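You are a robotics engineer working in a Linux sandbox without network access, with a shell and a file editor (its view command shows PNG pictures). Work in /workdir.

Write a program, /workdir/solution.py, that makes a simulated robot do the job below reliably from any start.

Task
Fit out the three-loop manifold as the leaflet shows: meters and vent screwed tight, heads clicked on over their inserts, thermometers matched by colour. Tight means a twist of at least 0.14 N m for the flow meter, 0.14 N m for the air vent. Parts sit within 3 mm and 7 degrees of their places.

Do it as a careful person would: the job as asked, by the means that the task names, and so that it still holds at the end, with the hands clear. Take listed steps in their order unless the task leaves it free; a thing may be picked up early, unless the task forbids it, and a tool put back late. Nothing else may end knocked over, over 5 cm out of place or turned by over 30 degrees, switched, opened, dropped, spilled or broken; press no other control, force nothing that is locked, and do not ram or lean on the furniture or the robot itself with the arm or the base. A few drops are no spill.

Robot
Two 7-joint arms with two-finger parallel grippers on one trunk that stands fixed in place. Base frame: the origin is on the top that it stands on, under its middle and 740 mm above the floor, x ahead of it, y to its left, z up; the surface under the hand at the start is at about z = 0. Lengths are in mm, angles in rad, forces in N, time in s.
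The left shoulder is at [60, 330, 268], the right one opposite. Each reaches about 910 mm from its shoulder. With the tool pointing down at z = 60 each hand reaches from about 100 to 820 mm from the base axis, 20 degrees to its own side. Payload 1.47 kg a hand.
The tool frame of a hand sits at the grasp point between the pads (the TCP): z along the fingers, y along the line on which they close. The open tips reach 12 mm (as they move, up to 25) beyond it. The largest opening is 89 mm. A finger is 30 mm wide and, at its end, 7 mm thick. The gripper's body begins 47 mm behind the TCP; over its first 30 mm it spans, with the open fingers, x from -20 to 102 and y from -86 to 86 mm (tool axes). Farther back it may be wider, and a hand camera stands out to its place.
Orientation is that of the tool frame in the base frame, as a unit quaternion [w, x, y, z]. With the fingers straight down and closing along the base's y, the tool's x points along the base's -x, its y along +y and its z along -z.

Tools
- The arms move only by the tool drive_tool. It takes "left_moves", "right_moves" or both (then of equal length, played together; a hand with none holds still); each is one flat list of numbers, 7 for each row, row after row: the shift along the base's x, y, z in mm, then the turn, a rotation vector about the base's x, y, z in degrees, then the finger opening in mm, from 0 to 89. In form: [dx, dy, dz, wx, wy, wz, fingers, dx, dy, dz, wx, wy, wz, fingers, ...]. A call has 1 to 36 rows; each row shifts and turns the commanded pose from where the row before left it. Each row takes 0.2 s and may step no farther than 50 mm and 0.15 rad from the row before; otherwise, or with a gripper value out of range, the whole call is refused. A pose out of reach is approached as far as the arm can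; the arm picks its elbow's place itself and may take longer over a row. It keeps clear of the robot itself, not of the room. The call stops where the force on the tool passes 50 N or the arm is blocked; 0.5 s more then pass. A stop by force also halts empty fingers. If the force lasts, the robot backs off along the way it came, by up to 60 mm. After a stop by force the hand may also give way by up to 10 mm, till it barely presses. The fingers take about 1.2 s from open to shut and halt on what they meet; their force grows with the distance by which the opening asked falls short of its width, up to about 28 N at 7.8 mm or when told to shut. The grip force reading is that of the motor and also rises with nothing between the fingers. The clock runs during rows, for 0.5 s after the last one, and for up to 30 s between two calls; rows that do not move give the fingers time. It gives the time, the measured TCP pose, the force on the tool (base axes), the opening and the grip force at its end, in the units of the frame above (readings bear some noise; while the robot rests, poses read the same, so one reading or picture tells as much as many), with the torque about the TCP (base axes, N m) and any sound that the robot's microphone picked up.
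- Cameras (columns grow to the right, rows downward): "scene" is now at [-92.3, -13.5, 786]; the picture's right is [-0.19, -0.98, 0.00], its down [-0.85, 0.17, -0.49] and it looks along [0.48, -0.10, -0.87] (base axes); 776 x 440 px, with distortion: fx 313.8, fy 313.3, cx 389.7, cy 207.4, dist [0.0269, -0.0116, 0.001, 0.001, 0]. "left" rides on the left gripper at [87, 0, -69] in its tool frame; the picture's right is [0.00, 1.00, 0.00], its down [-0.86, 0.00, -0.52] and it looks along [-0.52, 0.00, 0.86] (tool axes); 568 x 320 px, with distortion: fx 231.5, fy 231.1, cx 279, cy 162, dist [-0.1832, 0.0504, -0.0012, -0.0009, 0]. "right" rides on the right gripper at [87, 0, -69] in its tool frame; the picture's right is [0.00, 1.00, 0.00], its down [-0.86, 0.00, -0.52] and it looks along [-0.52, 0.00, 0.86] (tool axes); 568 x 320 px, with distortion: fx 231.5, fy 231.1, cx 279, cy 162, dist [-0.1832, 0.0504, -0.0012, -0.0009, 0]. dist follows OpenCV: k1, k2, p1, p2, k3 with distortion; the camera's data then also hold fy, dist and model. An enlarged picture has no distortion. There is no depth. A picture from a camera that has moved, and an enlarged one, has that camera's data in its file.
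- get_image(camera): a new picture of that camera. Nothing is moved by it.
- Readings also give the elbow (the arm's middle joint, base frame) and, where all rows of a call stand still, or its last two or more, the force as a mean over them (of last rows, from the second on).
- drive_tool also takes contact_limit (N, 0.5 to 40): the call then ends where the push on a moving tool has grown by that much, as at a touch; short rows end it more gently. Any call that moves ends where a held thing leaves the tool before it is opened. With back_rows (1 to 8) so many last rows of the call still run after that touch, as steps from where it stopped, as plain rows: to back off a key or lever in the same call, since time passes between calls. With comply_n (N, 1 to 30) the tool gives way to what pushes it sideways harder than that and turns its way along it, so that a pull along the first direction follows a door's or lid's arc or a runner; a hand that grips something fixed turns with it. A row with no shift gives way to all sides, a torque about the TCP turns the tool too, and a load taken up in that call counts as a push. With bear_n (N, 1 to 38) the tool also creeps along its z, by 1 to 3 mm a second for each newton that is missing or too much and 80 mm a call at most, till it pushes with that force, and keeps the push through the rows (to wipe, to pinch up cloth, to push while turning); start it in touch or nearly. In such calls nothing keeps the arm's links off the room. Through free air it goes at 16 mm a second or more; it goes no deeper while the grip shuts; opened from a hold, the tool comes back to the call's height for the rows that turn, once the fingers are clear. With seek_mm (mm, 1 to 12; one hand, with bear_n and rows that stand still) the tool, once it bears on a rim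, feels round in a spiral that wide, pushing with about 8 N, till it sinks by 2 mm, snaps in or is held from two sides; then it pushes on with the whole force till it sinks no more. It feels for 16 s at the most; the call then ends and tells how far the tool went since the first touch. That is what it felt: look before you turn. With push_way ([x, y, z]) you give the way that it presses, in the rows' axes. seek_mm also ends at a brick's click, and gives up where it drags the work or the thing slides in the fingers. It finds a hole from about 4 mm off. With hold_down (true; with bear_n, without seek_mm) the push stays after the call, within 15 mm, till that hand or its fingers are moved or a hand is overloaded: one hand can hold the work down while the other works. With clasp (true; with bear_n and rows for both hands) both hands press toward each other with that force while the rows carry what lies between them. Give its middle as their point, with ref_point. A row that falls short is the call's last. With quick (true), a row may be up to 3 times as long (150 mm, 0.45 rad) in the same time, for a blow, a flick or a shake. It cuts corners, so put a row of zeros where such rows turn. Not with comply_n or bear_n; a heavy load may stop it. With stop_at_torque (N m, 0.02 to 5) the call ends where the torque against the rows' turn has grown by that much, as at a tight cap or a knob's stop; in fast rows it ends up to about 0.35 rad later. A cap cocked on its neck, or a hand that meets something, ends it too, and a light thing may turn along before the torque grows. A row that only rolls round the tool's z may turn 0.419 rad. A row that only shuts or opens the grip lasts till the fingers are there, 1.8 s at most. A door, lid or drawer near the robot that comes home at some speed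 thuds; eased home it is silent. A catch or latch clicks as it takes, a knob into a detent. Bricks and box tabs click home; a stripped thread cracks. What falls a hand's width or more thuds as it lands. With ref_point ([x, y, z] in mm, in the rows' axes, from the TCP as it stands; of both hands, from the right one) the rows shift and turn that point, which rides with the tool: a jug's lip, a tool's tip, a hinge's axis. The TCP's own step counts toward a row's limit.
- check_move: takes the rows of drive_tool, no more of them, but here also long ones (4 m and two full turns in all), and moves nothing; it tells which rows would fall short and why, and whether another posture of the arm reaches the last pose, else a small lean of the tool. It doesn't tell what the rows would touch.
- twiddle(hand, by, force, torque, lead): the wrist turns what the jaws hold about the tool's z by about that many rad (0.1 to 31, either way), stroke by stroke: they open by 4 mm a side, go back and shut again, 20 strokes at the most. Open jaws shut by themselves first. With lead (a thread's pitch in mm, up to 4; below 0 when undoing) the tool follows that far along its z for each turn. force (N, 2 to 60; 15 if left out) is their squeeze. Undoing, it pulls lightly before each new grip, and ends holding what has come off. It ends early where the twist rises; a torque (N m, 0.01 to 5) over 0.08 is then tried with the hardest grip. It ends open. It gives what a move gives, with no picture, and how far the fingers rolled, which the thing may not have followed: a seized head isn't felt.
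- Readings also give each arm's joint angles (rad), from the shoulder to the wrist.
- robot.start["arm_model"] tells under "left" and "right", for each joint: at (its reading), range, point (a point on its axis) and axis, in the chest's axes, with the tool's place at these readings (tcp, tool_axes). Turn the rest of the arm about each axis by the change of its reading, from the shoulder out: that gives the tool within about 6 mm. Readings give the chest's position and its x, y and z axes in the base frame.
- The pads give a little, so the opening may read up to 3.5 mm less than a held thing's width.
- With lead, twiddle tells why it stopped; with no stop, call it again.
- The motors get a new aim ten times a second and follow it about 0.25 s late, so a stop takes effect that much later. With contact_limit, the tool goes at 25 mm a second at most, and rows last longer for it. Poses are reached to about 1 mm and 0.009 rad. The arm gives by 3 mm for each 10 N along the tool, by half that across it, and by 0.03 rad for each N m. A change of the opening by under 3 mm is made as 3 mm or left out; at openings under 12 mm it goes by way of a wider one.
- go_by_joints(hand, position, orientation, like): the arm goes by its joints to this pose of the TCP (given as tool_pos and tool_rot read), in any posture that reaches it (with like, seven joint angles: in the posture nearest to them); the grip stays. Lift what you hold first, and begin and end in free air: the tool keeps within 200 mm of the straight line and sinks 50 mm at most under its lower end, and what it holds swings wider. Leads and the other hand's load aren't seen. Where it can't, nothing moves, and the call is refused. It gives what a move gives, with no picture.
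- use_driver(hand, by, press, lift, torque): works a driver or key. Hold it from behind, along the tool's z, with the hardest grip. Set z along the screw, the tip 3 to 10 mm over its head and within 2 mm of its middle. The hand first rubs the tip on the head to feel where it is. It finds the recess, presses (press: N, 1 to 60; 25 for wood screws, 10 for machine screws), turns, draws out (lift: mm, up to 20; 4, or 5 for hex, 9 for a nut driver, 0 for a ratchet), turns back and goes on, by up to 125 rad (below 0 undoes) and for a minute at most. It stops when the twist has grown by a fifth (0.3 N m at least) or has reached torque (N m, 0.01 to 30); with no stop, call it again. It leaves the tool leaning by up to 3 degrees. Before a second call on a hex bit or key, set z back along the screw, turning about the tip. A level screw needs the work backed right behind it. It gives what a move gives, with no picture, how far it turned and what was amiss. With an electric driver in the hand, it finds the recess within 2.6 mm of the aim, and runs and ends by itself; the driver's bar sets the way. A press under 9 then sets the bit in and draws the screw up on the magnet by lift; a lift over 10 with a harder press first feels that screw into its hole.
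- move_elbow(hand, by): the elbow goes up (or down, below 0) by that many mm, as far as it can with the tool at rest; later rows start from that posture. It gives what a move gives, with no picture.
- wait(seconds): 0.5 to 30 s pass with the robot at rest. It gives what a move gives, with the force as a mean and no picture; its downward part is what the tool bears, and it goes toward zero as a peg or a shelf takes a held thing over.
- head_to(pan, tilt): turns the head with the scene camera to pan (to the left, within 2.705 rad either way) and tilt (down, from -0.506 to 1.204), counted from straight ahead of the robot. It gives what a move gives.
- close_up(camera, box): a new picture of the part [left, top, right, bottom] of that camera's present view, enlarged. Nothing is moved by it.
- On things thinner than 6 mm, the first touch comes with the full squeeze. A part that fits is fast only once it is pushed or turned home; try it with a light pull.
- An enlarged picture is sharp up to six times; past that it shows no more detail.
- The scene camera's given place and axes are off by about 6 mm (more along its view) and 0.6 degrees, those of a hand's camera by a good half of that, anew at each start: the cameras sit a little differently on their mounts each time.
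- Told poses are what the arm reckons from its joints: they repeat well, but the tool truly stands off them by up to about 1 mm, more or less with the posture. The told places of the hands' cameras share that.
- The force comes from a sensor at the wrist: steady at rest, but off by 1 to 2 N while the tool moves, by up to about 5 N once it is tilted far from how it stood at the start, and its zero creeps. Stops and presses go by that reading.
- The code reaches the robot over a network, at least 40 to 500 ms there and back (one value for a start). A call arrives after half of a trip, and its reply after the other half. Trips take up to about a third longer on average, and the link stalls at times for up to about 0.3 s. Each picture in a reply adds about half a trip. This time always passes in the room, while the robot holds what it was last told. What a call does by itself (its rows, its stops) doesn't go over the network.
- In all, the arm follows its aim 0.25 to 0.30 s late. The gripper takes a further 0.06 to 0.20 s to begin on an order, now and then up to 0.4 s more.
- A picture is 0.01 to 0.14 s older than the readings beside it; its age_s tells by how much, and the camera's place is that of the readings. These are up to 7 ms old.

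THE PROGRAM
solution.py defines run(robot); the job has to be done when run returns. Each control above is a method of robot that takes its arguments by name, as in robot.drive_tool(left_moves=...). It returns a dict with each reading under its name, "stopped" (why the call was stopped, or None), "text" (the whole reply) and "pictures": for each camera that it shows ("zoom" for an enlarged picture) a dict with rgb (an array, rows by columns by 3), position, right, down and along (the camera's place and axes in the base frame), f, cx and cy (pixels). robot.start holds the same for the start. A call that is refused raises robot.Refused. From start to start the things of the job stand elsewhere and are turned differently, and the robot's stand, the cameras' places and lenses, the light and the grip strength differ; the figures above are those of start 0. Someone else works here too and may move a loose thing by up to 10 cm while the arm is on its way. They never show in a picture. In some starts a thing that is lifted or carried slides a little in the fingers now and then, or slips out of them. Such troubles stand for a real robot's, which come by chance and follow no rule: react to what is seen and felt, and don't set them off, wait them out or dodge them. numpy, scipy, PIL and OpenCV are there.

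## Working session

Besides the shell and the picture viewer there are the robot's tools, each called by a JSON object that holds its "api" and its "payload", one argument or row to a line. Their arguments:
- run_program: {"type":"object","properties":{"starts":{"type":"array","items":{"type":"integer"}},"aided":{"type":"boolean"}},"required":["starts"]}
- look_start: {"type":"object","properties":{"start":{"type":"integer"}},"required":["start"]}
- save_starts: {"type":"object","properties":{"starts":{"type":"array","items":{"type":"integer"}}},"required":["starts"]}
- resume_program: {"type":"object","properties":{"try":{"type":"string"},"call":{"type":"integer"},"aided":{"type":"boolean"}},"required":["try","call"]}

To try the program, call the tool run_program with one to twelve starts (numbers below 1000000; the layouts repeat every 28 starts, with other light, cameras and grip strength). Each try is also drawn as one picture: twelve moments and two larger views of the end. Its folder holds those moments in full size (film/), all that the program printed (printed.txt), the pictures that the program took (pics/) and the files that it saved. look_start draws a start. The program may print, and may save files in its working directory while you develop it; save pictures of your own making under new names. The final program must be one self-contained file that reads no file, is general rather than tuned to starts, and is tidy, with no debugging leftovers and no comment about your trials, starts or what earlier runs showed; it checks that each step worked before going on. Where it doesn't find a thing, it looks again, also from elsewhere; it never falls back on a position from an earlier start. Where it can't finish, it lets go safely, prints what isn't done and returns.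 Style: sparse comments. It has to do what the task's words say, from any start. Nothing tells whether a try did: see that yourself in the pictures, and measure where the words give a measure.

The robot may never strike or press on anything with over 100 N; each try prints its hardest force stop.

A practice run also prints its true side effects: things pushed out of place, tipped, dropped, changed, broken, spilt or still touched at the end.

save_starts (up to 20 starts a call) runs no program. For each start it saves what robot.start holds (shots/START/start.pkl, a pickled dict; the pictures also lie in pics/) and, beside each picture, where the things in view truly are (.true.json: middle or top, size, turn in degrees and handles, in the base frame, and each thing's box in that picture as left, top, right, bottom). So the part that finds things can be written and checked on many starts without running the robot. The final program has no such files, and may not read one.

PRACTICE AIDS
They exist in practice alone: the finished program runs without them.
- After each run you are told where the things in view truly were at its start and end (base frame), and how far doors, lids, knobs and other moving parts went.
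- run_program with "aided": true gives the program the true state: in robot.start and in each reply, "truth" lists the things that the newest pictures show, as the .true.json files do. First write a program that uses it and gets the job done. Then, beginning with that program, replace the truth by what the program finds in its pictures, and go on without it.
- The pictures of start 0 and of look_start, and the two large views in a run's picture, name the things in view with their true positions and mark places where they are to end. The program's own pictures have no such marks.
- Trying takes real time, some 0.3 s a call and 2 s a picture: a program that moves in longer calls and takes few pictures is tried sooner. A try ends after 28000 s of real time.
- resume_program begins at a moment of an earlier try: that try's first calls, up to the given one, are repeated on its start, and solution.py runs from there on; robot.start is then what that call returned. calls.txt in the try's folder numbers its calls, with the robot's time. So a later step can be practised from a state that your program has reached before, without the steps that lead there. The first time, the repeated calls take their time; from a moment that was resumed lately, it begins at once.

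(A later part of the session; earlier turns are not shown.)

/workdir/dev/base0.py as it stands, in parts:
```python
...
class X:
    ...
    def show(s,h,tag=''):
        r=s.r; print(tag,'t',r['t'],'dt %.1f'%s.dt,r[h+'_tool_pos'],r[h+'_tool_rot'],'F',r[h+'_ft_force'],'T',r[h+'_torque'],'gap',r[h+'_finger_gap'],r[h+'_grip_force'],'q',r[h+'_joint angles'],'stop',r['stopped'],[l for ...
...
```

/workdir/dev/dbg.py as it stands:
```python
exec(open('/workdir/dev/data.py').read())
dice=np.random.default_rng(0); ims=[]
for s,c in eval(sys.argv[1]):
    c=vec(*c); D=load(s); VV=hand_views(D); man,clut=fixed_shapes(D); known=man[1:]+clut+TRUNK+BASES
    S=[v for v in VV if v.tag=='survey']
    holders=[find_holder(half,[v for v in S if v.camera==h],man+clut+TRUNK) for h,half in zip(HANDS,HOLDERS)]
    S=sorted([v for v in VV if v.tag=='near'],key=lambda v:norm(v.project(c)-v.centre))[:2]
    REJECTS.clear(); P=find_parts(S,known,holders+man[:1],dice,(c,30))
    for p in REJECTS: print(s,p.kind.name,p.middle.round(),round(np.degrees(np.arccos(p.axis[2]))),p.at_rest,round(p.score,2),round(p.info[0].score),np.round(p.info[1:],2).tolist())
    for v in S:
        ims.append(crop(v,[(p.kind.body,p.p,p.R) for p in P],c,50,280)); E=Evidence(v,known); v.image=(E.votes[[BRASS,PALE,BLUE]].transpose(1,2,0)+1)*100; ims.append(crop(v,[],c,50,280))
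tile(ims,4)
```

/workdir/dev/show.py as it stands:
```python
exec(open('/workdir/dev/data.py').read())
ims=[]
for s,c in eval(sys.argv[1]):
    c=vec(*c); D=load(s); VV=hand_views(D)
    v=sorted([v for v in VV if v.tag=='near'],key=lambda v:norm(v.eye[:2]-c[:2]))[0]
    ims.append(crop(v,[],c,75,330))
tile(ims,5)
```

View /tmp/m.png

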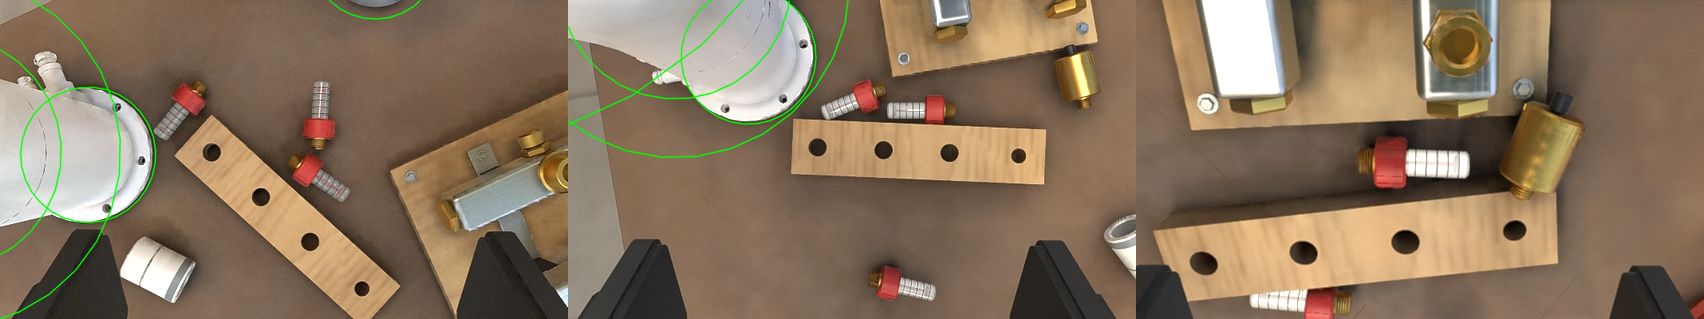

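```bash
cd /workdir
grep -n -i -B1 -A3 "twiddle\|rolled" runs/010_start22/printed.txt | cut -c1-260 | head -50; grep -n twiddle runs/01[0-6]*/calls.txt | cut -c1-220 | head; cat dev/exp0.py
```

```text
11-    open flow meter [336.0, 105.0, 120.0] -92.0 0
12:tw t51 [336.3, 105.2, 125.6] F [-0.1, 0.1, 0.3] T [-0.02, -0.01, 0.0] w 41.4 0.1  ['fingers rolled: 6.301', 'strokes: 4']
13-[0.784, 0.278, 0.236, 2.007, -0.087, 0.866, 1.087]
14-    tw flow meter [336.0, 105.0, 118.0] -93.0 0
15:tw t80 [336.1, 105.0, 124.6] F [0.2, 0.1, 0.1] T [-0.02, 0.02, 0.01] w 41.4 0.1  ['fingers rolled: 6.301', 'strokes: 4']
16-[0.75, 0.281, 0.272, 2.011, -0.103, 0.862, 1.11]
17-    tw flow meter [336.0, 105.0, 117.0] -94.0 0
18:tw t110 [335.9, 105.2, 123.3] F [0.1, 0.0, 0.3] T [-0.01, 0.02, 0.01] w 41.4 0.0  ['fingers rolled: 6.301', 'strokes: 4']
19-[0.744, 0.288, 0.283, 2.004, -0.117, 0.869, 1.152]
20-    tw flow meter [336.0, 105.0, 115.0] -96.0 0
21:tw t125 [336.7, 105.3, 123.4] F [0.1, 0.4, 0.4] T [-0.08, 0.02, 0.0] w 41.4 0.0 the twist at the wrist rose to the torque asked for ['fingers rolled: 0.716', 'strokes: 2', 'stopped: the twist at the wrist rose to the torque asked for']
22-[0.716, 0.291, 0.314, 2.004, -0.138, 0.869, 0.942]
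23-    tw flow meter [336.0, 105.0, 115.0] -144.0 0
runs/010_start22/calls.txt:16:16 51.1 s twiddle
runs/010_start22/calls.txt:18:18 80.5 s twiddle
runs/010_start22/calls.txt:20:20 110.2 s twiddle
runs/010_start22/calls.txt:22:22 124.6 s twiddle
runs/011_start22/calls.txt:16:16 51.1 s twiddle
runs/011_start22/calls.txt:18:18 80.5 s twiddle
runs/011_start22/calls.txt:20:20 110.2 s twiddle
runs/011_start22/calls.txt:22:22 124.6 s twiddle
runs/011_start22/calls.txt:24:24 137.4 s twiddle
runs/011_start22/calls.txt:26:26 150.3 s twiddle
import io,contextlib
def quiet(f,*a,**k):
    with contextlib.redirect_stdout(io.StringIO()) as s: r=f(*a,**k)
    if 'refus' in s.getvalue(): print(s.getvalue())
    return r
def note(x,h,tag):
    r=x.r; ex=[l[:260].replace('; the commanded pose now lies on the row'+chr(39)+'s line, as far along as the tool got','') for l in r['text'].split('\n') if not l.startswith(('left','right','chest','head p','t:'))]
    print(tag,'t%.0f'%r['t'],r[h+'_tool_pos'],'F',r[h+'_ft_force'],'T',r[h+'_torque'],'w',r[h+'_finger_gap'],r[h+'_grip_force'],ex or '')
def go(x,h,p,R): return quiet(goj,x,h,np.array(p,float),R)
def mv(x,h,p=None,R=None,gap=None,tag=None,**k):
    quiet(x.move,h,p,R,gap,**k)
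    if tag: note(x,h,tag)
def rows(x,h,rs,tag=None,**k):
    x.call('drive_tool',**{h+'_moves':[float(v) for r in rs for v in (list(r)+[0]*(6-len(r))+[x.gap[h]])]},**k)
    if tag: note(x,h,tag)
def grip(x,h,w,tag=None):
    x.gap[h]=w; rows(x,h,[[0]],tag)
def spy(x,h,tgt,size,name=None,tag=''):
    p,R=pose_of(x.r,h); v=(np.array(tgt)-p)@R-CAMP
    z=v@CAMA; u=279+231.5*v[1]/z; w=162+231.5*(v@[-.856,0,-.517])/z; s=231.5*size/z/2
    P=x.pic(h,[u-s*1.775,w-s,u+s*1.775,w+s],tag)
    if name:
        for t in P['truth'] or []:
            if name in t['name'] and np.linalg.norm(np.array(t['centre'])-tgt)<32: print('   ',tag,t['name'],t['centre'],t['yaw'],t['tilt'])
def watch(x,h,tgt,az,el,dist):
    R=Rz(az)@DOWN@Ry(31-el)
    return go(x,h,np.array(tgt)-R@(CAMP+CAMA*dist),R)
```

```bash
cd /workdir && ls src dev && wc -l src/*.py && cat src/1_base.py src/2_kit.py
```

```text
dev:
base0.py
build.py
col0.py
collect.py
data.py
dbg.py
dims.py
evalfind.py
evalplan.py
exp0.py
find0.py
fitman.py
fitman2.py
kin0.py
label.py
labels.pkl
mk.sh
ringt.py
show.py
tri.py
util.py

src:
1_base.py
2_kit.py
3_view.py
4_body.py
5_motion.py
6_scene.py
7_find.py
8_plan.py
  255 src/1_base.py
   74 src/2_kit.py
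  207 src/3_view.py
  129 src/4_body.py
  221 src/5_motion.py
  104 src/6_scene.py
  221 src/7_find.py
  204 src/8_plan.py
 1415 total
"""Fits out the three-loop manifold: meters, vent, inserts, heads, thermometers.

Lengths are in mm, angles in rad. Parts are found and measured by fitting their
shapes to camera pictures; a part that lies is stood up first, then taken from
above and set into its port.
"""
import re
from dataclasses import dataclass
from functools import cache

import cv2
import numpy as np
from scipy.optimize import least_squares
from scipy.spatial.transform import Rotation

HANDS = ("left", "right")
X, Y, Z = np.eye(3)
DOWN = np.diag([-1.0, 1.0, -1.0])
rad = np.radians
norm = np.linalg.norm


class Trouble(Exception):
    """A step did not work; the caller looks again and tries anew."""


# ---------------------------------------------------------------- geometry

def vec(*values):
    return np.array(values, float)


def unit(v):
    return v / np.maximum(norm(v, axis=-1, keepdims=True), 1e-9)


def turn(rotvec):
    return Rotation.from_rotvec(rotvec).as_matrix()


def rotvec(R):
    return Rotation.from_matrix(R).as_rotvec()


def spin(axis, angle):
    """Rotations about y (axis 1) or z (axis 2) for an array of angles."""
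    angle = np.asarray(angle, float)
    c, s = np.cos(angle), np.sin(angle)
    one, nil = np.ones_like(c), np.zeros_like(c)
    if axis == 2:
        cells = [c, -s, nil, s, c, nil, nil, nil, one]
    else:
        cells = [c, nil, s, nil, one, nil, -s, nil, c]
    return np.stack(cells, -1).reshape(angle.shape + (3, 3))


def between(a, b):
    """The least rotation that takes unit vector a to unit vector b."""
    normal = np.cross(a, b)
    if norm(normal) < 1e-9:
        return np.eye(3) if a @ b > 0 else turn(np.pi * unit(np.cross(a, vec(0.6, 0.8, 0.01))))
    return turn(unit(normal) * np.arctan2(norm(normal), a @ b))


def angle_of(a, b):
    return np.arccos(np.clip(a @ b, -1, 1))


def heading(azimuth, tilt):
    return vec(np.sin(tilt) * np.cos(azimuth), np.sin(tilt) * np.sin(azimuth), np.cos(tilt))


def grid(*axes):
    return np.stack(np.meshgrid(*axes, indexing="ij"), -1).reshape(-1, len(axes)).astype(float)


def sigmoid(x):
    return 0.5 + 0.5 * np.tanh(0.5 * x)


class Shape:
    """A box, or a cylinder about its own z, with a signed distance."""

    def __init__(self, centre, R, half, is_round=False):
        self.centre, self.R = np.asarray(centre, float), R
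        self.half, self.is_round = np.asarray(half, float), is_round
        self.extent = np.abs(R) @ self.half

    def moved(self, p, R):
        return Shape(p + R @ self.centre, R @ self.R, self.half, self.is_round)

    def distance(self, points):
        q = np.abs((points - self.centre) @ self.R)
        if self.is_round:
            d = np.stack([np.hypot(q[:, 0], q[:, 1]), q[:, 2]], 1) - self.half[1:]
        else:
            d = q - self.half
        return norm(np.maximum(d, 0), axis=1) + np.minimum(d.max(1), 0)


def box(xs, ys, zs):
    bounds = np.sort(np.array([xs, ys, zs], float))
    return Shape(bounds.mean(1), np.eye(3), np.diff(bounds)[:, 0] / 2)


def rod(a, b, radius):
    a, b = np.asarray(a, float), np.asarray(b, float)
    return Shape((a + b) / 2, between(Z, unit(b - a)), (radius, radius, norm(b - a) / 2), True)


def distance(shapes, points, limit):
    """Signed distance of points (..., 3) to the nearest shape, capped at limit."""
    flat = points.reshape(-1, 3)
    result = np.full(len(flat), float(limit))
    if len(flat):
        low, high = flat.min(0), flat.max(0)
        x, y, z = np.ascontiguousarray(flat.T)
        for shape in shapes:
            a, b = shape.centre - shape.extent - limit, shape.centre + shape.extent + limit
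            if (a > high).any() or (b < low).any():
                continue
            near = np.flatnonzero((z < b[2]) & (y > a[1]) & (y < b[1]) & (x > a[0]) & (x < b[0]))
            if len(near):
                result[near] = np.minimum(result[near], shape.distance(flat[near]))
    return result.reshape(points.shape[:-1])


def hidden(shapes, points, eye, margin=0.0, start=2.0, reach=160.0, count=28):
    """Which points have one of the shapes between them and the eye."""
    steps = np.geomspace(start + 6, reach, count) - 6
    rays = points[:, None] + unit(eye - points)[:, None] * steps[:, None]
    return (distance(shapes, rays, max(margin, 0) + 1) < margin).any(1)


# ---------------------------------------------------------------- the kit

BRASS, RED, BLUE, PALE, GLASS, DARK, WOOD, TABLE, PAPER = range(9)


class Lathe:
    """A turned part: tiers (from, to, radius, lower and upper chamfer, colour) along z."""

    def __init__(self, tiers, face=None, bore=0, seams=()):
        self.tiers, self.seams = tiers, seams
        self.length = tiers[-1][1]
        self.radius = max(tier[2] for tier in tiers)
        self.shapes = [rod(Z * z0, Z * z1, r) for z0, z1, r, *_ in tiers]
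        line, colours = ([(0, 0), (bore, 0)], [DARK]) if bore else ([(0, 0)], [])
        for k, (z0, z1, r, low, high, colour) in enumerate(tiers):
            ledge = tiers[k - 1][5] if k and tiers[k - 1][2] > r else colour
            corners = [(r - low, z0), (r, z0 + low), (r, z1 - high), (r - high, z1)]
            for corner, paint in zip(corners, (ledge, colour, colour, colour)):
                if corner != line[-1]:
                    line.append(corner)
                    colours.append(paint)
        for r, paint in ([(face[0], colour), (0, face[1])] if face else [(0, colour)]):
            line.append((r, self.length))
            colours.append(paint)
        self.line, self.colours = np.array(line, float), colours
        self.slopes = unit(np.diff(self.line, axis=0))
        self.sprites = self.draw_sprites()

    def draw_sprites(self, count=72):
        """For 25 angles off the axis: even samples of what is seen (from the middle), their colours and the area."""
        patches = []
        for k, (dr, dz) in enumerate(self.slopes):
            length = norm(self.line[k + 1] - self.line[k])
            rings = int(length / 2.5) + 1
            share, angle = grid((np.arange(rings) + 0.5) / rings, np.arange(0, 2 * np.pi, np.pi / 16)).T
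            r, z = (self.line[k] + share[:, None] * (self.line[k + 1] - self.line[k])).T
            patches.append((np.stack([r * np.cos(angle), r * np.sin(angle), z], 1), r * np.pi / 16 * length / rings,
                            np.stack([dz * np.cos(angle), dz * np.sin(angle), 0 * z - dr], 1),
                            np.full(len(z), self.colours[k])))
        points, areas, normals, colours = (np.concatenate(column) for column in zip(*patches))
        sprites = []
        for tilt in np.linspace(0, np.pi, 25):
            toward = heading(0, tilt)
            covered = self.contains(points[:, None] + np.geomspace(1, 60, 16)[:, None] * toward, 0.3).any(1)
            total = np.cumsum(areas * np.maximum(normals @ toward, 0) * ~covered)
            chosen = np.searchsorted(total, total[-1] * (np.arange(1, count + 1) * 0.618034 % 1))
            sprites.append((points[chosen] - Z * self.length / 2, colours[chosen], total[-1]))
        return [np.array(column) for column in zip(*sprites)]

    def rest_height(self, up):
        """The height of the middle over a level top, where up is the axis's upward part."""
        up = np.asarray(up)[..., None]
        r, z = self.line.T
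        return (r * np.sqrt(np.maximum(1 - up ** 2, 0)) - (z - self.length / 2) * up).max(-1)

    def contains(self, points, margin):
        radius = np.interp(points[..., 2], self.line[:, 1] + 1e-6 * np.arange(len(self.line)), self.line[:, 0])
        return np.hypot(points[..., 0], points[..., 1]) < radius - margin

    def surface(self, step):
        """Points on the outside of the part."""
        rings = []
        for z0, z1, r, *_ in self.tiers:
            angles = np.linspace(0, 2 * np.pi, max(6, int(2 * np.pi * r / step)), endpoint=False)
            a, z = grid(angles, np.linspace(z0, z1, int((z1 - z0) / step) + 2)).T
            rings.append(np.stack([r * np.cos(a), r * np.sin(a), z], 1))
        return np.vstack(rings)

    def outline(self, eye, step):
        """Edges seen from the eye: points, tangents, ways to their own side, colours."""
        rho, phi = np.hypot(eye[0], eye[1]), np.arctan2(eye[1], eye[0])
        found = []

        def add(r, z, angle, tangent, inward, colour):
            out = np.stack([np.cos(angle), np.sin(angle), 0 * angle], 1)
            frame = np.stack([out, np.cross(Z, out), 0 * out + Z], 1)
            points = out * np.reshape(r, (-1, 1)) + Z * np.reshape(z, (-1, 1))
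            found.append((points, tangent @ frame, inward @ frame, np.full(len(out), colour)))

        for k, (dr, dz) in enumerate(self.slopes):
            (r0, z0), (r1, z1) = self.line[k:k + 2]
            lift = dz * r0 + dr * (eye[2] - z0)
            if z1 - z0 > 2.5 and abs(lift) < dz * rho:
                t = np.linspace(0.1, 0.9, int((z1 - z0) / step) + 1)
                for side in (1, -1):
                    angle = phi + side * np.arccos(lift / (dz * rho)) + 0 * t
                    add(r0 + t * (r1 - r0), z0 + t * (z1 - z0), angle, vec(dr, 0, dz), -X, self.colours[k])
            if k == 0:
                continue
            pr, pz = self.slopes[k - 1]
            angle = np.linspace(0, 2 * np.pi, int(2 * np.pi * r0 / step) + 6, endpoint=False)
            before, after = (b * (rho * np.cos(angle - phi) - r0) > a * (eye[2] - z0)
                             for a, b in ((pr, pz), (dr, dz)))
            convex = pr * dz - pz * dr > 1e-6
            border = before & after & (self.colours[k - 1] != self.colours[k] or z0 in self.seams)
            add(r0, z0, angle[border | (convex & before & ~after)], Y, -vec(pr, 0, pz), self.colours[k - 1])
            add(r0, z0, angle[convex & after & ~before], Y, vec(dr, 0, dz), self.colours[k])
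        edges = [np.concatenate(column) for column in zip(*found)]
        rays = edges[0][:, None] + unit(eye - edges[0])[:, None] * np.geomspace(1, 70, 24)[:, None]
        seen = ~self.contains(rays, 0.3).any(1)
        return [column[seen] for column in edges]


class Wires:
    """Fixed edges: circles that face up and straight lines."""

    def __init__(self, circles=(), lines=(), shapes=()):
        self.circles, self.lines, self.shapes = circles, lines, shapes

    def outline(self, eye, step):
        found = []
        for centre, r, side, colour in self.circles:
            angle = np.linspace(0, 2 * np.pi, int(2 * np.pi * r / step) + 6, endpoint=False)
            out = np.stack([np.cos(angle), np.sin(angle), 0 * angle], 1)
            found.append((centre + r * out, np.cross(Z, out), side * out, np.full(len(out), colour)))
        for a, b, inward, colour in self.lines:
            t = np.linspace(0.04, 0.96, int(norm(b - a) / step / 3) + 3)[:, None]
            found.append((a + t * (b - a), unit(b - a) + 0 * t, inward + 0 * t, np.full(len(t), colour)))
        edges = [np.concatenate(column) for column in zip(*found)]
        seen = ~hidden(self.shapes, edges[0], eye, -0.5)
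        return [column[seen] for column in edges]


@dataclass(eq=False)
class Kind:
    name: str
    body: Lathe
    colour: int     # what it is spotted by
    grips: tuple    # stretches (from, to, radius) that may be gripped, the best first
    tilts: tuple    # degrees from upright at which it rests on a level top
    sunk: float     # depth at which it stands in its holder
    entry: float    # depth under the port's mouth at which it rests before it is fastened
    seat: float     # the same when it is home


def dial(name, colour):
    body = Lathe([(0, 20, 3.7, 1, 0, PALE), (20, 35, 20, 1.5, 1.5, colour)], face=(16.3, PALE))
    return Kind(name, body, colour, ((21.5, 33.5, 20),), (0, 50, 90, 180), 19.5, 20, 20)


METER = Kind("flow meter", Lathe([(0, 10, 6.7, 1, 0, BRASS), (10, 27, 14, 1.5, 1.5, RED), (27, 62, 7, 0, 1.5, GLASS)]),
             RED, ((11.5, 25.5, 14), (29, 60, 7)), (0, 54, 90, 100, 180), 10, 5.5, 10)
VENT = Kind("air vent", Lathe([(0, 10, 5.5, 1, 0, BRASS), (10, 50, 16, 1.5, 1.5, BRASS), (50, 60, 4.5, 0, 1, DARK)]),
            BRASS, ((11.5, 48.5, 16),), (0, 90), 10, 5.5, 10)
INSERT = Kind("valve insert", Lathe([(0, 12, 7, 1.2, 0, BRASS), (12, 26, 11.6, 1.5, 1.5, BRASS), (26, 30, 1.6, 0, 0.3, PALE)]),
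              BRASS, ((13.5, 24.5, 11.6),), (0, 67, 90, 157), 12, 2.5, 12)
HEAD = Kind("actuator head", Lathe([(0, 2.4, 20, 1, 0, PALE), (2.4, 9.9, 20, 0, 0, PALE), (9.9, 54, 20, 0, 1.5, PALE)],
                                   face=(8, BLUE), bore=13, seams=(2.4, 9.9)),
            PALE, ((2, 52, 20),), (0, 90, 180), 0, 5.5, 13.5)
RED_DIAL, BLUE_DIAL = dial("red thermometer", RED), dial("blue thermometer", BLUE)
KINDS = (METER, VENT, INSERT, HEAD, RED_DIAL, BLUE_DIAL)

# The manifold's frame lies on the table under its middle loop, with x from the return to the flow bar.
LOOPS = (65, 0, -65)
PORTS = ([(METER, vec(46, y, 94.5)) for y in LOOPS] + [(VENT, vec(46, -127.7, 94.5))]
         + [(kind, vec(-46, y, 77.5)) for kind in (INSERT, HEAD) for y in LOOPS]
         + [(RED_DIAL, vec(46, 137, 100.3)), (BLUE_DIAL, vec(-46, 137, 80.3))])
RIMS = {METER: (12.2, 9.0), VENT: (10.6, 7.5), INSERT: (12.5, 8.4), RED_DIAL: (8.8, 5.4), BLUE_DIAL: (8.8, 5.4)}
BOARD = box((-99, 99), (-180.5, 229), (0, 12))
HOLDERS = (vec(60, 85, 12), vec(25, 115, 12))
LEAFLET = vec(96.5, 210, 265)


def manifold_shapes():
    shapes = [BOARD] + [box((-86, 86), (y - 11, y + 11), (10, 15.5)) for y in (-97.5, 101)]
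    for x, z, foot in ((46, 65, 6), (-46, 45, 4)):
        shapes += [box((x - 16, x + 16), (-151.5, 163), (z - 16, z + 16)), rod((x, -161, z), (x, 219, z), 14),
                   rod((x, 163, z), (x, 174, z), 16), box((x - 21, x + 21), (192, 206), (z + 10, z + 33))]
        shapes += [box((x - 16, x + 16), (y - 11, y + 11), (10, z)) for y in (-97.5, 101)]
        shapes += [rod((x, y, z), (x - 37, y, z), 10.5) for y in LOOPS]
        shapes += [rod((x, y, z), (x, y, z + 16 + foot), 16 if x < 0 else 14.5) for y in LOOPS]
    return shapes + [rod(mouth - 25 * Z, mouth, RIMS[kind][0]) for kind, mouth in PORTS if kind in RIMS]


@dataclass(eq=False)
class Part:
    kind: Kind
    p: np.ndarray
    axis: np.ndarray
    score: float = 0.0
    at_rest: bool = False
    sightings: int = 0
    failures: int = 0

    @property
    def R(self):
        return between(Z, self.axis)

    @property
    def middle(self):
        return self.p + self.axis * self.kind.body.length / 2

    @property
    def shapes(self):
        return [shape.moved(self.p, self.R) for shape in self.kind.body.shapes]
```

```bash
cd /workdir && cat src/3_view.py src/4_body.py
```

```text
# ---------------------------------------------------------------- pictures

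class View:
    """An undistorted picture with its camera and a map for each colour of the kit."""

    def __init__(self, picture, camera, gain, mount, blinds=()):
        self.camera, self.blinds = camera, list(blinds)
        axes = np.stack([picture["right"], picture["down"], picture["along"]], 1)
        self.told = np.array(picture["position"], float), turn(rotvec(axes))
        self.f, self.centre = picture["f"], vec(picture["cx"], picture["cy"])
        self.raw = picture["rgb"]
        self.size = vec(self.raw.shape[1], self.raw.shape[0])
        self.remount(mount)
        self.balance(gain)

    def mounted(self, mount):
        p, R = self.told
        return p + R @ mount[:3], R @ turn(mount[3:])

    def remount(self, mount):
        self.eye, self.R = self.mounted(mount)

    def balance(self, gain):
        self.image = (self.raw + np.float32(4)) * np.asarray(gain, np.float32)
        soft = cv2.GaussianBlur(self.image, (0, 0), 0.8)
        r, g, b = np.log(soft).transpose(2, 0, 1)
        u, v = r - g, b - g
        lit = sigmoid((soft[..., 1] - 62) / 6)
        blue = sigmoid((v - u - 0.4) / 0.06)
        red = sigmoid((u - 0.58) / 0.06) * sigmoid((v + 0.52) / 0.06)
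        brass = sigmoid((-v - 0.53) / 0.03) * (1 - red)
        neutral = sigmoid((v - u + 0.22) / 0.03) * (1 - blue)
        pink = sigmoid((v + 0.14) / 0.02) * sigmoid((u - 0.12) / 0.03) * (1 - 0.4 * red)
        warm = (1 - neutral) * (1 - blue) * (1 - red) * (1 - brass) * sigmoid((u - 0.03) / 0.03)
        wood = sigmoid((-v - 0.31) / 0.025 + (g - np.log(98)) / 0.08)
        paper = sigmoid((soft[..., 2] - 108) / 8) * sigmoid((u + 0.05) / 0.02)
        self.maps = np.stack([brass, red, blue, neutral * lit, np.maximum(neutral * lit, pink), neutral * (1 - lit),
                              warm * wood, warm * (1 - wood), paper]).astype(np.float32)

    def project(self, points, pose=None):
        eye, R = pose or (self.eye, self.R)
        local = (points - eye) @ R
        return self.centre + self.f * local[..., :2] / np.maximum(local[..., 2:], 1)

    def scale(self, point):
        """Pixels per mm at a point."""
        return self.f / max((point - self.eye) @ self.R[:, 2], 1)

    def shows(self, uv, border=0.0):
        return ((uv >= border) & (uv <= self.size - 1 - border)).all(-1)

    def on_level(self, uv, z):
        """Where the rays through these pixels meet the height z."""
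        slope = (np.asarray(uv, float) - self.centre) / self.f
        rays = slope @ self.R[:, :2].T + self.R[:, 2]
        return self.eye + rays * ((z - self.eye[2]) / np.minimum(rays[..., 2:], -1e-3))

    def share(self, colour, points):
        """How much each point's pixel looks like the colour; 0 outside the picture."""
        uv = self.project(points)
        u, v = np.moveaxis(np.clip(uv.round(), 0, self.size - 1).astype(int), -1, 0)
        return self.maps[colour][v, u] * self.shows(uv)


def sample(image, uv):
    uv = uv.astype(np.float32)
    return cv2.remap(image, uv[..., 0], uv[..., 1], cv2.INTER_LINEAR, borderMode=cv2.BORDER_REPLICATE)


def summit(left, mid, right):
    """Where the parabola through three values peaks, in steps from the middle one."""
    return np.clip((right - left) / (4 * mid - 2 * left - 2 * right + 1e-9), -1, 1)


def correlate(image, kernel):
    return cv2.matchTemplate(image.astype(np.float32), kernel.astype(np.float32), cv2.TM_CCORR)


def table_gain(view, spots):
    """The colour gains that bring the table, the commonest warm colour at these spots, to its usual shade."""
    uv = view.project(spots)
    colours = sample(cv2.blur(view.raw + np.float32(4), (3, 3)), uv[view.shows(uv)][None])[0]
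    hues = np.log(colours[:, [0, 2]] / colours[:, 1:2])
    alike = norm(hues[:, None] - hues, axis=2) < 0.04
    warmth = hues[:, 0] - hues[:, 1]
    typical = np.argmax(alike.sum(1) * (0.01 + (warmth > 0.12) * (warmth < 0.62)))
    return vec(104, 84, 68) / np.median(colours[alike[typical]], 0)


def find_rim(view, centre, radii, span, grain=1 / 3):
    """Looks for a flat, level ring near a place: where it is and how well it matches."""
    count, half = int((radii[0] + span + 2) / grain), int((radii[0] + 1.5) / grain)
    ticks = grain * np.arange(-count, count + 1)
    uv = view.project(centre + grid(ticks, ticks, [0])).reshape(len(ticks), -1, 2)
    patch = cv2.GaussianBlur(sample(view.image, uv), (0, 0), 1.0)
    gx, gy = (np.gradient(patch, grain, axis=k) / (patch.mean(2, keepdims=True) + 30) for k in (0, 1))
    xx, yy, xy = (gx * gx).sum(2), (gy * gy).sum(2), (gx * gy).sum(2)
    size = np.sqrt(xx + yy) + 1e-6
    weight = view.shows(uv, 1) / (size * (size + 0.15))
    x, y = np.meshgrid(*[grain * np.arange(-half, half + 1)] * 2, indexing="ij")
    outer, inner, flat = (np.exp(-0.5 * ((np.hypot(x, y) - r) / 0.3) ** 2) for r in (*radii, np.mean(radii)))
    edges, angle = outer / outer.sum() + inner / inner.sum(), 2 * np.arctan2(y, x)
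    score = (correlate((xx - yy) * weight, edges * np.cos(angle)) + correlate(2 * xy * weight, edges * np.sin(angle))
             - correlate((xx + yy) * weight, flat / flat.sum()))
    i, j = np.add(np.unravel_index(score[1:-1, 1:-1].argmax(), np.subtract(score.shape, 2)), 1)
    offset = vec(i + summit(*score[i - 1:i + 2, j]), j + summit(*score[i, j - 1:j + 2])) + half - count
    return centre + grain * vec(*offset, 0), score[i, j]


def edge_candidates(view, uv, normals, colours, span):
    """Colour steps within span pixels along each normal: their places and strengths."""
    pitch = max(0.6, span / 14)
    offsets = pitch * np.arange(-int(span / pitch) - 2, int(span / pitch) + 3)
    line = uv[:, None] + normals[:, None] * offsets[:, None]
    across = normals[:, None, ::-1] * vec(1, -1) * max(1.0, pitch)
    soft = cv2.GaussianBlur(view.image, (0, 0), max(0.7, 0.6 * pitch))
    profile = sum(sample(soft, line + k * across) for k in (-1, 0, 1)) / 3
    step = norm(profile[:, 2:] - profile[:, :-2], axis=2)
    left, mid, right = step[:, :-2], step[:, 1:-1], step[:, 2:]
    peak = (mid >= left) & (mid > right)
    places = offsets[2:-2] + pitch * np.where(peak, summit(left, mid, right), 0)
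    mid = mid / (profile[:, 2:-2].mean(2) + 25)
    match = np.zeros(mid.shape)
    reach = normals[:, None] * max(2.0, 1.3 * pitch)
    for colour in np.unique(colours):
        own = colours == colour
        inner = sample(view.maps[colour], line[own, 2:-2] - reach[own])
        outer = sample(view.maps[colour], line[own, 2:-2] + reach[own])
        match[own] = inner * (1 - 0.55 * outer)
    strength = peak * mid ** 2 / (mid ** 2 + 0.09 ** 2) * (0.2 + 0.8 * match)
    return places, strength * view.shows(line[:, 2:-2], 1)


@dataclass
class Fit:
    x: np.ndarray
    support: float
    count: int
    spread: np.ndarray
    shifts: np.ndarray


def fit_edges(body, views, pose_of, x, sigma, spans, camera_of=None, blinds=(), step=1.5, slack=0.4):
    """Moves the parameters x until the body's edges lie on colour steps in all views.

    pose_of(x) places the body, camera_of(x, view) the cameras. The start of x is also
    its prior, with deviations sigma. Each view may be off sideways by about slack, and blur
    may make the body look a little larger or smaller.
    """
    camera_of = camera_of or (lambda _, view: None)
    size = len(x)
    prior = np.concatenate([x, np.zeros(2 * len(views) + 1)])
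    sigma = np.concatenate([sigma, np.full(2 * len(views), slack), [0.3]])
    state = prior.copy()
    result = Fit(x, 0.0, 0, sigma[:size], state[size:])
    for span in spans:
        p, R = pose_of(state[:size])
        nudged = [state[:size] + 1e-3 * sigma[k] * np.eye(size)[k] for k in range(size)]
        poses = [pose_of(other) for other in nudged]
        tracks = []
        for k, view in enumerate(views):
            camera = camera_of(state[:size], view)
            local, tangents, inward, colours = body.outline((view.eye - p) @ R, step)
            points = p + local @ R.T
            uv = view.project(points, camera)
            keep = view.shows(uv, 3)
            keep[keep] = ~hidden(view.blinds, points[keep], view.eye, 1.0, 0.5, norm(view.eye - p), 60)
            keep[keep] = ~hidden(blinds, points[keep], view.eye, -0.5)
            if keep.sum() < 6:
                continue
            local, points, uv = local[keep], points[keep], uv[keep]
            normals = unit(view.project(points + 0.1 * tangents[keep] @ R.T, camera) - uv)[:, ::-1] * vec(1, -1)
            own_side = view.project(points + 0.1 * inward[keep] @ R.T, camera) - uv
            normals *= np.where((normals * own_side).sum(1) > 0, -1, 1)[:, None]
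            scale = view.scale(points.mean(0))
            J = np.zeros((len(uv), len(state)))
            for j, (pj, Rj) in enumerate(poses):
                moved = view.project(pj + local @ Rj.T, camera_of(nudged[j], view)) - uv
                J[:, j] = (moved * normals).sum(1) / (scale * 1e-3 * sigma[j])
            J[:, size + 2 * k:size + 2 * k + 2] = normals
            J[:, -1] = 1 / scale
            uv = uv + scale * state[size + 2 * k:size + 2 * k + 2] + state[-1] * normals
            places, strength = edge_candidates(view, uv, normals, colours[keep], max(span * scale, 2.5))
            tracks.append((J, places / scale, strength, max(0.25, 0.7 / scale)))
        if not tracks:
            break
        delta = np.zeros(len(state))
        for width in np.geomspace(span / 2, span / 6, 6):
            H = np.diag(sigma ** -2.0)
            g = (prior - state) / sigma ** 2
            support = []
            for J, places, strength, grain in tracks:
                miss = places - (J @ delta)[:, None]
                weight = strength * np.exp(-0.5 * (miss / max(width, grain)) ** 2)
                share = weight / (weight.sum(1, keepdims=True) + 0.15)
                trust = 0.25 / (grain ** 2 + 0.1 * width ** 2)
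                H += trust * (J.T * share.sum(1)) @ J
                g += trust * J.T @ (share * places).sum(1)
                support.append((strength * np.exp(-0.5 * (miss / (1.6 * grain)) ** 2)).max(1))
            delta = np.linalg.solve(H, g)
        state += delta
        support = np.concatenate(support)
        spread = np.sqrt(np.diag(np.linalg.inv(H)))
        result = Fit(state[:size].copy(), support.mean(), len(support), spread[:size], state[size:].copy())
    return result


# ---------------------------------------------------------------- the robot's body

SHOULDERS = {"left": vec(60, 330, 268), "right": vec(60, -330, 268)}
JOINT_SIGNS = {"left": vec(-1, 1, -1, 1, -1, 1, -1), "right": np.ones(7)}
JOINT_LOW = vec(-2.7, -1.6, -1.8, 0.45, -2.4, -0.9, -2.7)
JOINT_HIGH = vec(2.7, 1.9, 1.8, 3.05, 2.4, 2.6, 2.7)
LINKS = np.array([[0, 0, 0], [0, 0, 293], [52.5, 0, 0], [-77.5, 0, 342.5], [0, 0, 0], [-76, 0, 97], [0, 0, 149.8]])
FLANGE_TO_TOOL = vec(-1, -1, 1)
LENS, GAZE = vec(87, 0, -69), unit(vec(-0.517, 0, 0.856))
PAD_HALF_WIDTH, PAD_LENGTH, WIDEST = 15.5, 39.0, 89.0

# Balls that cover the arm: link, place in the link's frame, radius. The first three are the upper arm.
ARM_BALLS = np.array([[1, 0, 0, 100, 75], [1, 0, 0, 190, 75], [3, 0, 0, 0, 90], [3, -50, 0, 75, 70],
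                      [3, -77, 0, 145, 58], [3, -77, 0, 210, 58], [3, -77, 0, 275, 62], [3, -77, 0, 342, 68],
                      [5, -76, 0, 0, 52], [5, -76, 0, 50, 46]])
TRUNK = [rod((0, 0, 0), (0, 0, 55), 62), box((-60, 27), (-35, 35), (0, 130)), rod((-8, 0, 130), (-140, 0, 640), 28),
         rod((-130, 0, 660), (-130, 0, 860), 90)]
for _shoulder in SHOULDERS.values():
    TRUNK += [rod(_shoulder * (1, 1, 0), _shoulder - 95 * Z, 65), rod(_shoulder - 95 * Z, _shoulder + 50 * Z, 98)]


def link_frames(hand, q):
    """Origins and axes of the seven links and, last, of the tool, for joint angles (..., 7)."""
    q = np.asarray(q, float) * JOINT_SIGNS[hand]
    p, R = np.broadcast_to(SHOULDERS[hand], q.shape[:-1] + (3,)), np.eye(3)
    frames = []
    for k, link in enumerate(LINKS):
        R = R @ spin(2 - k % 2, q[..., k])
        frames.append((p, R))
        p = p + R @ link
    return frames + [(p, R * FLANGE_TO_TOOL)]


def postures(hand, p, R):
    """Joint angles that reach a tool pose, sampled along the arm's spare freedom."""
    q7 = np.linspace(JOINT_LOW[6], JOINT_HIGH[6], 160)
    R6 = (R * FLANGE_TO_TOOL) @ spin(2, -q7)
    wrist = p - R[:, 2] * LINKS[6, 2] - R6 @ LINKS[5] - SHOULDERS[hand]
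    upper, fore = LINKS[1] + LINKS[2], LINKS[3]
    bend = ((wrist ** 2).sum(1) - upper @ upper - fore @ fore) / (2 * norm(upper) * norm(fore))
    q4 = np.arccos(np.clip(bend, -1, 1)) + np.arctan2(upper[0], upper[2]) - np.arctan2(fore[0], fore[2])
    R4 = spin(1, q4)

    def split(v, axis):
        along = (v * axis).sum(1)
        rest = v - along[:, None] * axis
        return along, norm(rest, axis=1) + 1e-9, unit(rest)

    inner, outer = unit(upper + R4 @ fore), unit(wrist)
    fore_along, fore_across, fore_side = split(R4[:, :, 2], inner)
    hinge_along, hinge_across, hinge_side = split(R6[:, :, 1], outer)
    swivel = -fore_along * hinge_along / (fore_across * hinge_across)
    valid = (np.abs(bend) < 1) & (np.abs(swivel) < 1)
    swivel = np.clip(swivel, -1, 1)[:, None]
    found = []
    for way in (1, -1):
        side = swivel * hinge_side + way * np.sqrt(1 - swivel ** 2) * np.cross(outer, hinge_side)
        R3 = (np.stack([outer, side, np.cross(outer, side)], -1)
              @ np.stack([inner, fore_side, np.cross(inner, fore_side)], -2))
        M = (R3 @ R4).transpose(0, 2, 1) @ R6
        q5, q6 = np.arctan2(-M[:, 0, 1], M[:, 1, 1]), np.arctan2(-M[:, 2, 0], M[:, 2, 2])
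        for flip in (1, -1):
            q1 = np.arctan2(flip * R3[:, 1, 2], flip * R3[:, 0, 2])
            q2 = flip * np.arccos(np.clip(R3[:, 2, 2], -1, 1))
            q3 = np.arctan2(flip * R3[:, 2, 1], -flip * R3[:, 2, 0])
            found.append((np.stack([q1, q2, q3, q4, q5, q6, q7], 1) * JOINT_SIGNS[hand])[valid])
    q = np.vstack(found)
    return q[((q >= JOINT_LOW) & (q <= JOINT_HIGH)).all(1)]


def strain(q):
    """How far postures are from an easy one with the elbow up."""
    cramped = np.maximum(0.35 - np.minimum(q - JOINT_LOW, JOINT_HIGH - q), 0)
    return q ** 2 @ vec(0.03, 0, 0.5, 0, 0.3, 0, 0.04) + 3 * (cramped ** 2).sum(-1)


def tip_reach(opening):
    """How far the finger tips lie beyond the TCP."""
    return np.sqrt(55 ** 2 - (opening / 2 - 9) ** 2) - 30.04


def hand_balls(opening):
    """Balls (x, y, z, radius) in the tool frame that cover the gripper; the bulky ones with some room."""
    y, z = opening / 2, tip_reach(opening)
    pivot, joint = vec(0, 35, -91), vec(0, y + 26, z - 61)
    elbow = pivot + turn(X * (0.70 - np.arcsin((y - 9) / 55))) @ vec(0, 47, 24)
    finger = [(x, y + 3.5, z - back, 3.5) for x in (-12, -6, 0, 6, 12) for back in (3.5, 9, 15, 22, 29, 35.5)]
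    finger += [(x, y + out, z - 0.5, 0.5) for x in (-15, 15) for out in (0.5, 6.5)]
    finger += [(x, y + 9, z - back, 4.5) for x in (-4, 4) for back in (11, 18, 25, 32, 39)]
    finger += [(x, y + 11, z - 46, 9) for x in (-7, 7)]
    finger += [(*place + x * X, 11) for x in (-6, 6) for place in (joint, elbow, (elbow + pivot) / 2)]
    finger = np.array(finger)
    body = [(x, side, -60, 14) for x in (-11, 11) for side in (-38, -19, 0, 19, 38)]
    body += [(0, side, back, r) for back, r in ((-80, 29), (-105, 36), (-135, 42)) for side in (r - 56, 0, 56 - r)]
    body += [(0, 0, -175, 45), (-42, 0, -100, 25), (95, 0, -83, 25), (50, 0, -113, 13), (70, 0, -101, 13)]
    return np.vstack([finger, finger * (1, -1, 1, 1), body])


def arm_balls(hand, q):
    """Centres (..., n, 3) and radii of the balls that cover the arm."""
    frames = link_frames(hand, q)
    centres = [frames[link][0] + frames[link][1] @ place for link, place in zip(ARM_BALLS[:, 0], ARM_BALLS[:, 1:4])]
    return np.stack(centres, -2), ARM_BALLS[:, 4]


def carried(balls, p, R):
    """Where balls in the tool frame are at tool poses p (..., 3), R (..., 3, 3)."""
    return p[..., None, :] + balls[:, :3] @ np.swapaxes(R, -1, -2)


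def clearance(shapes, centres, radii, limit):
    """The least gap between balls (..., n) and the shapes or the table, capped at limit."""
    gaps = centres[..., 2] - radii
    for group in (radii < 12, radii >= 12):
        if group.any():
            reach = distance(shapes, centres[..., group, :], limit + radii[group].max()) - radii[group]
            gaps[..., group] = np.minimum(gaps[..., group], reach)
    return np.minimum(gaps.min(-1), limit)


def finger_shapes(opening):
    """What the fingers hide from their own camera, in the tool frame."""
    y, z = opening / 2, tip_reach(opening)
    return [shape for side in (1, -1) for shape in (
        box((-15.5, 15.5), (side * y, side * (y + 7)), (z - PAD_LENGTH, z)),
        box((-8, 8), (side * y, side * (y + 13.5)), (z - 45, z - 7)),
        box((-15, 15), (side * (y + 2), side * (y + 36)), (-80, z - 39)))]
```

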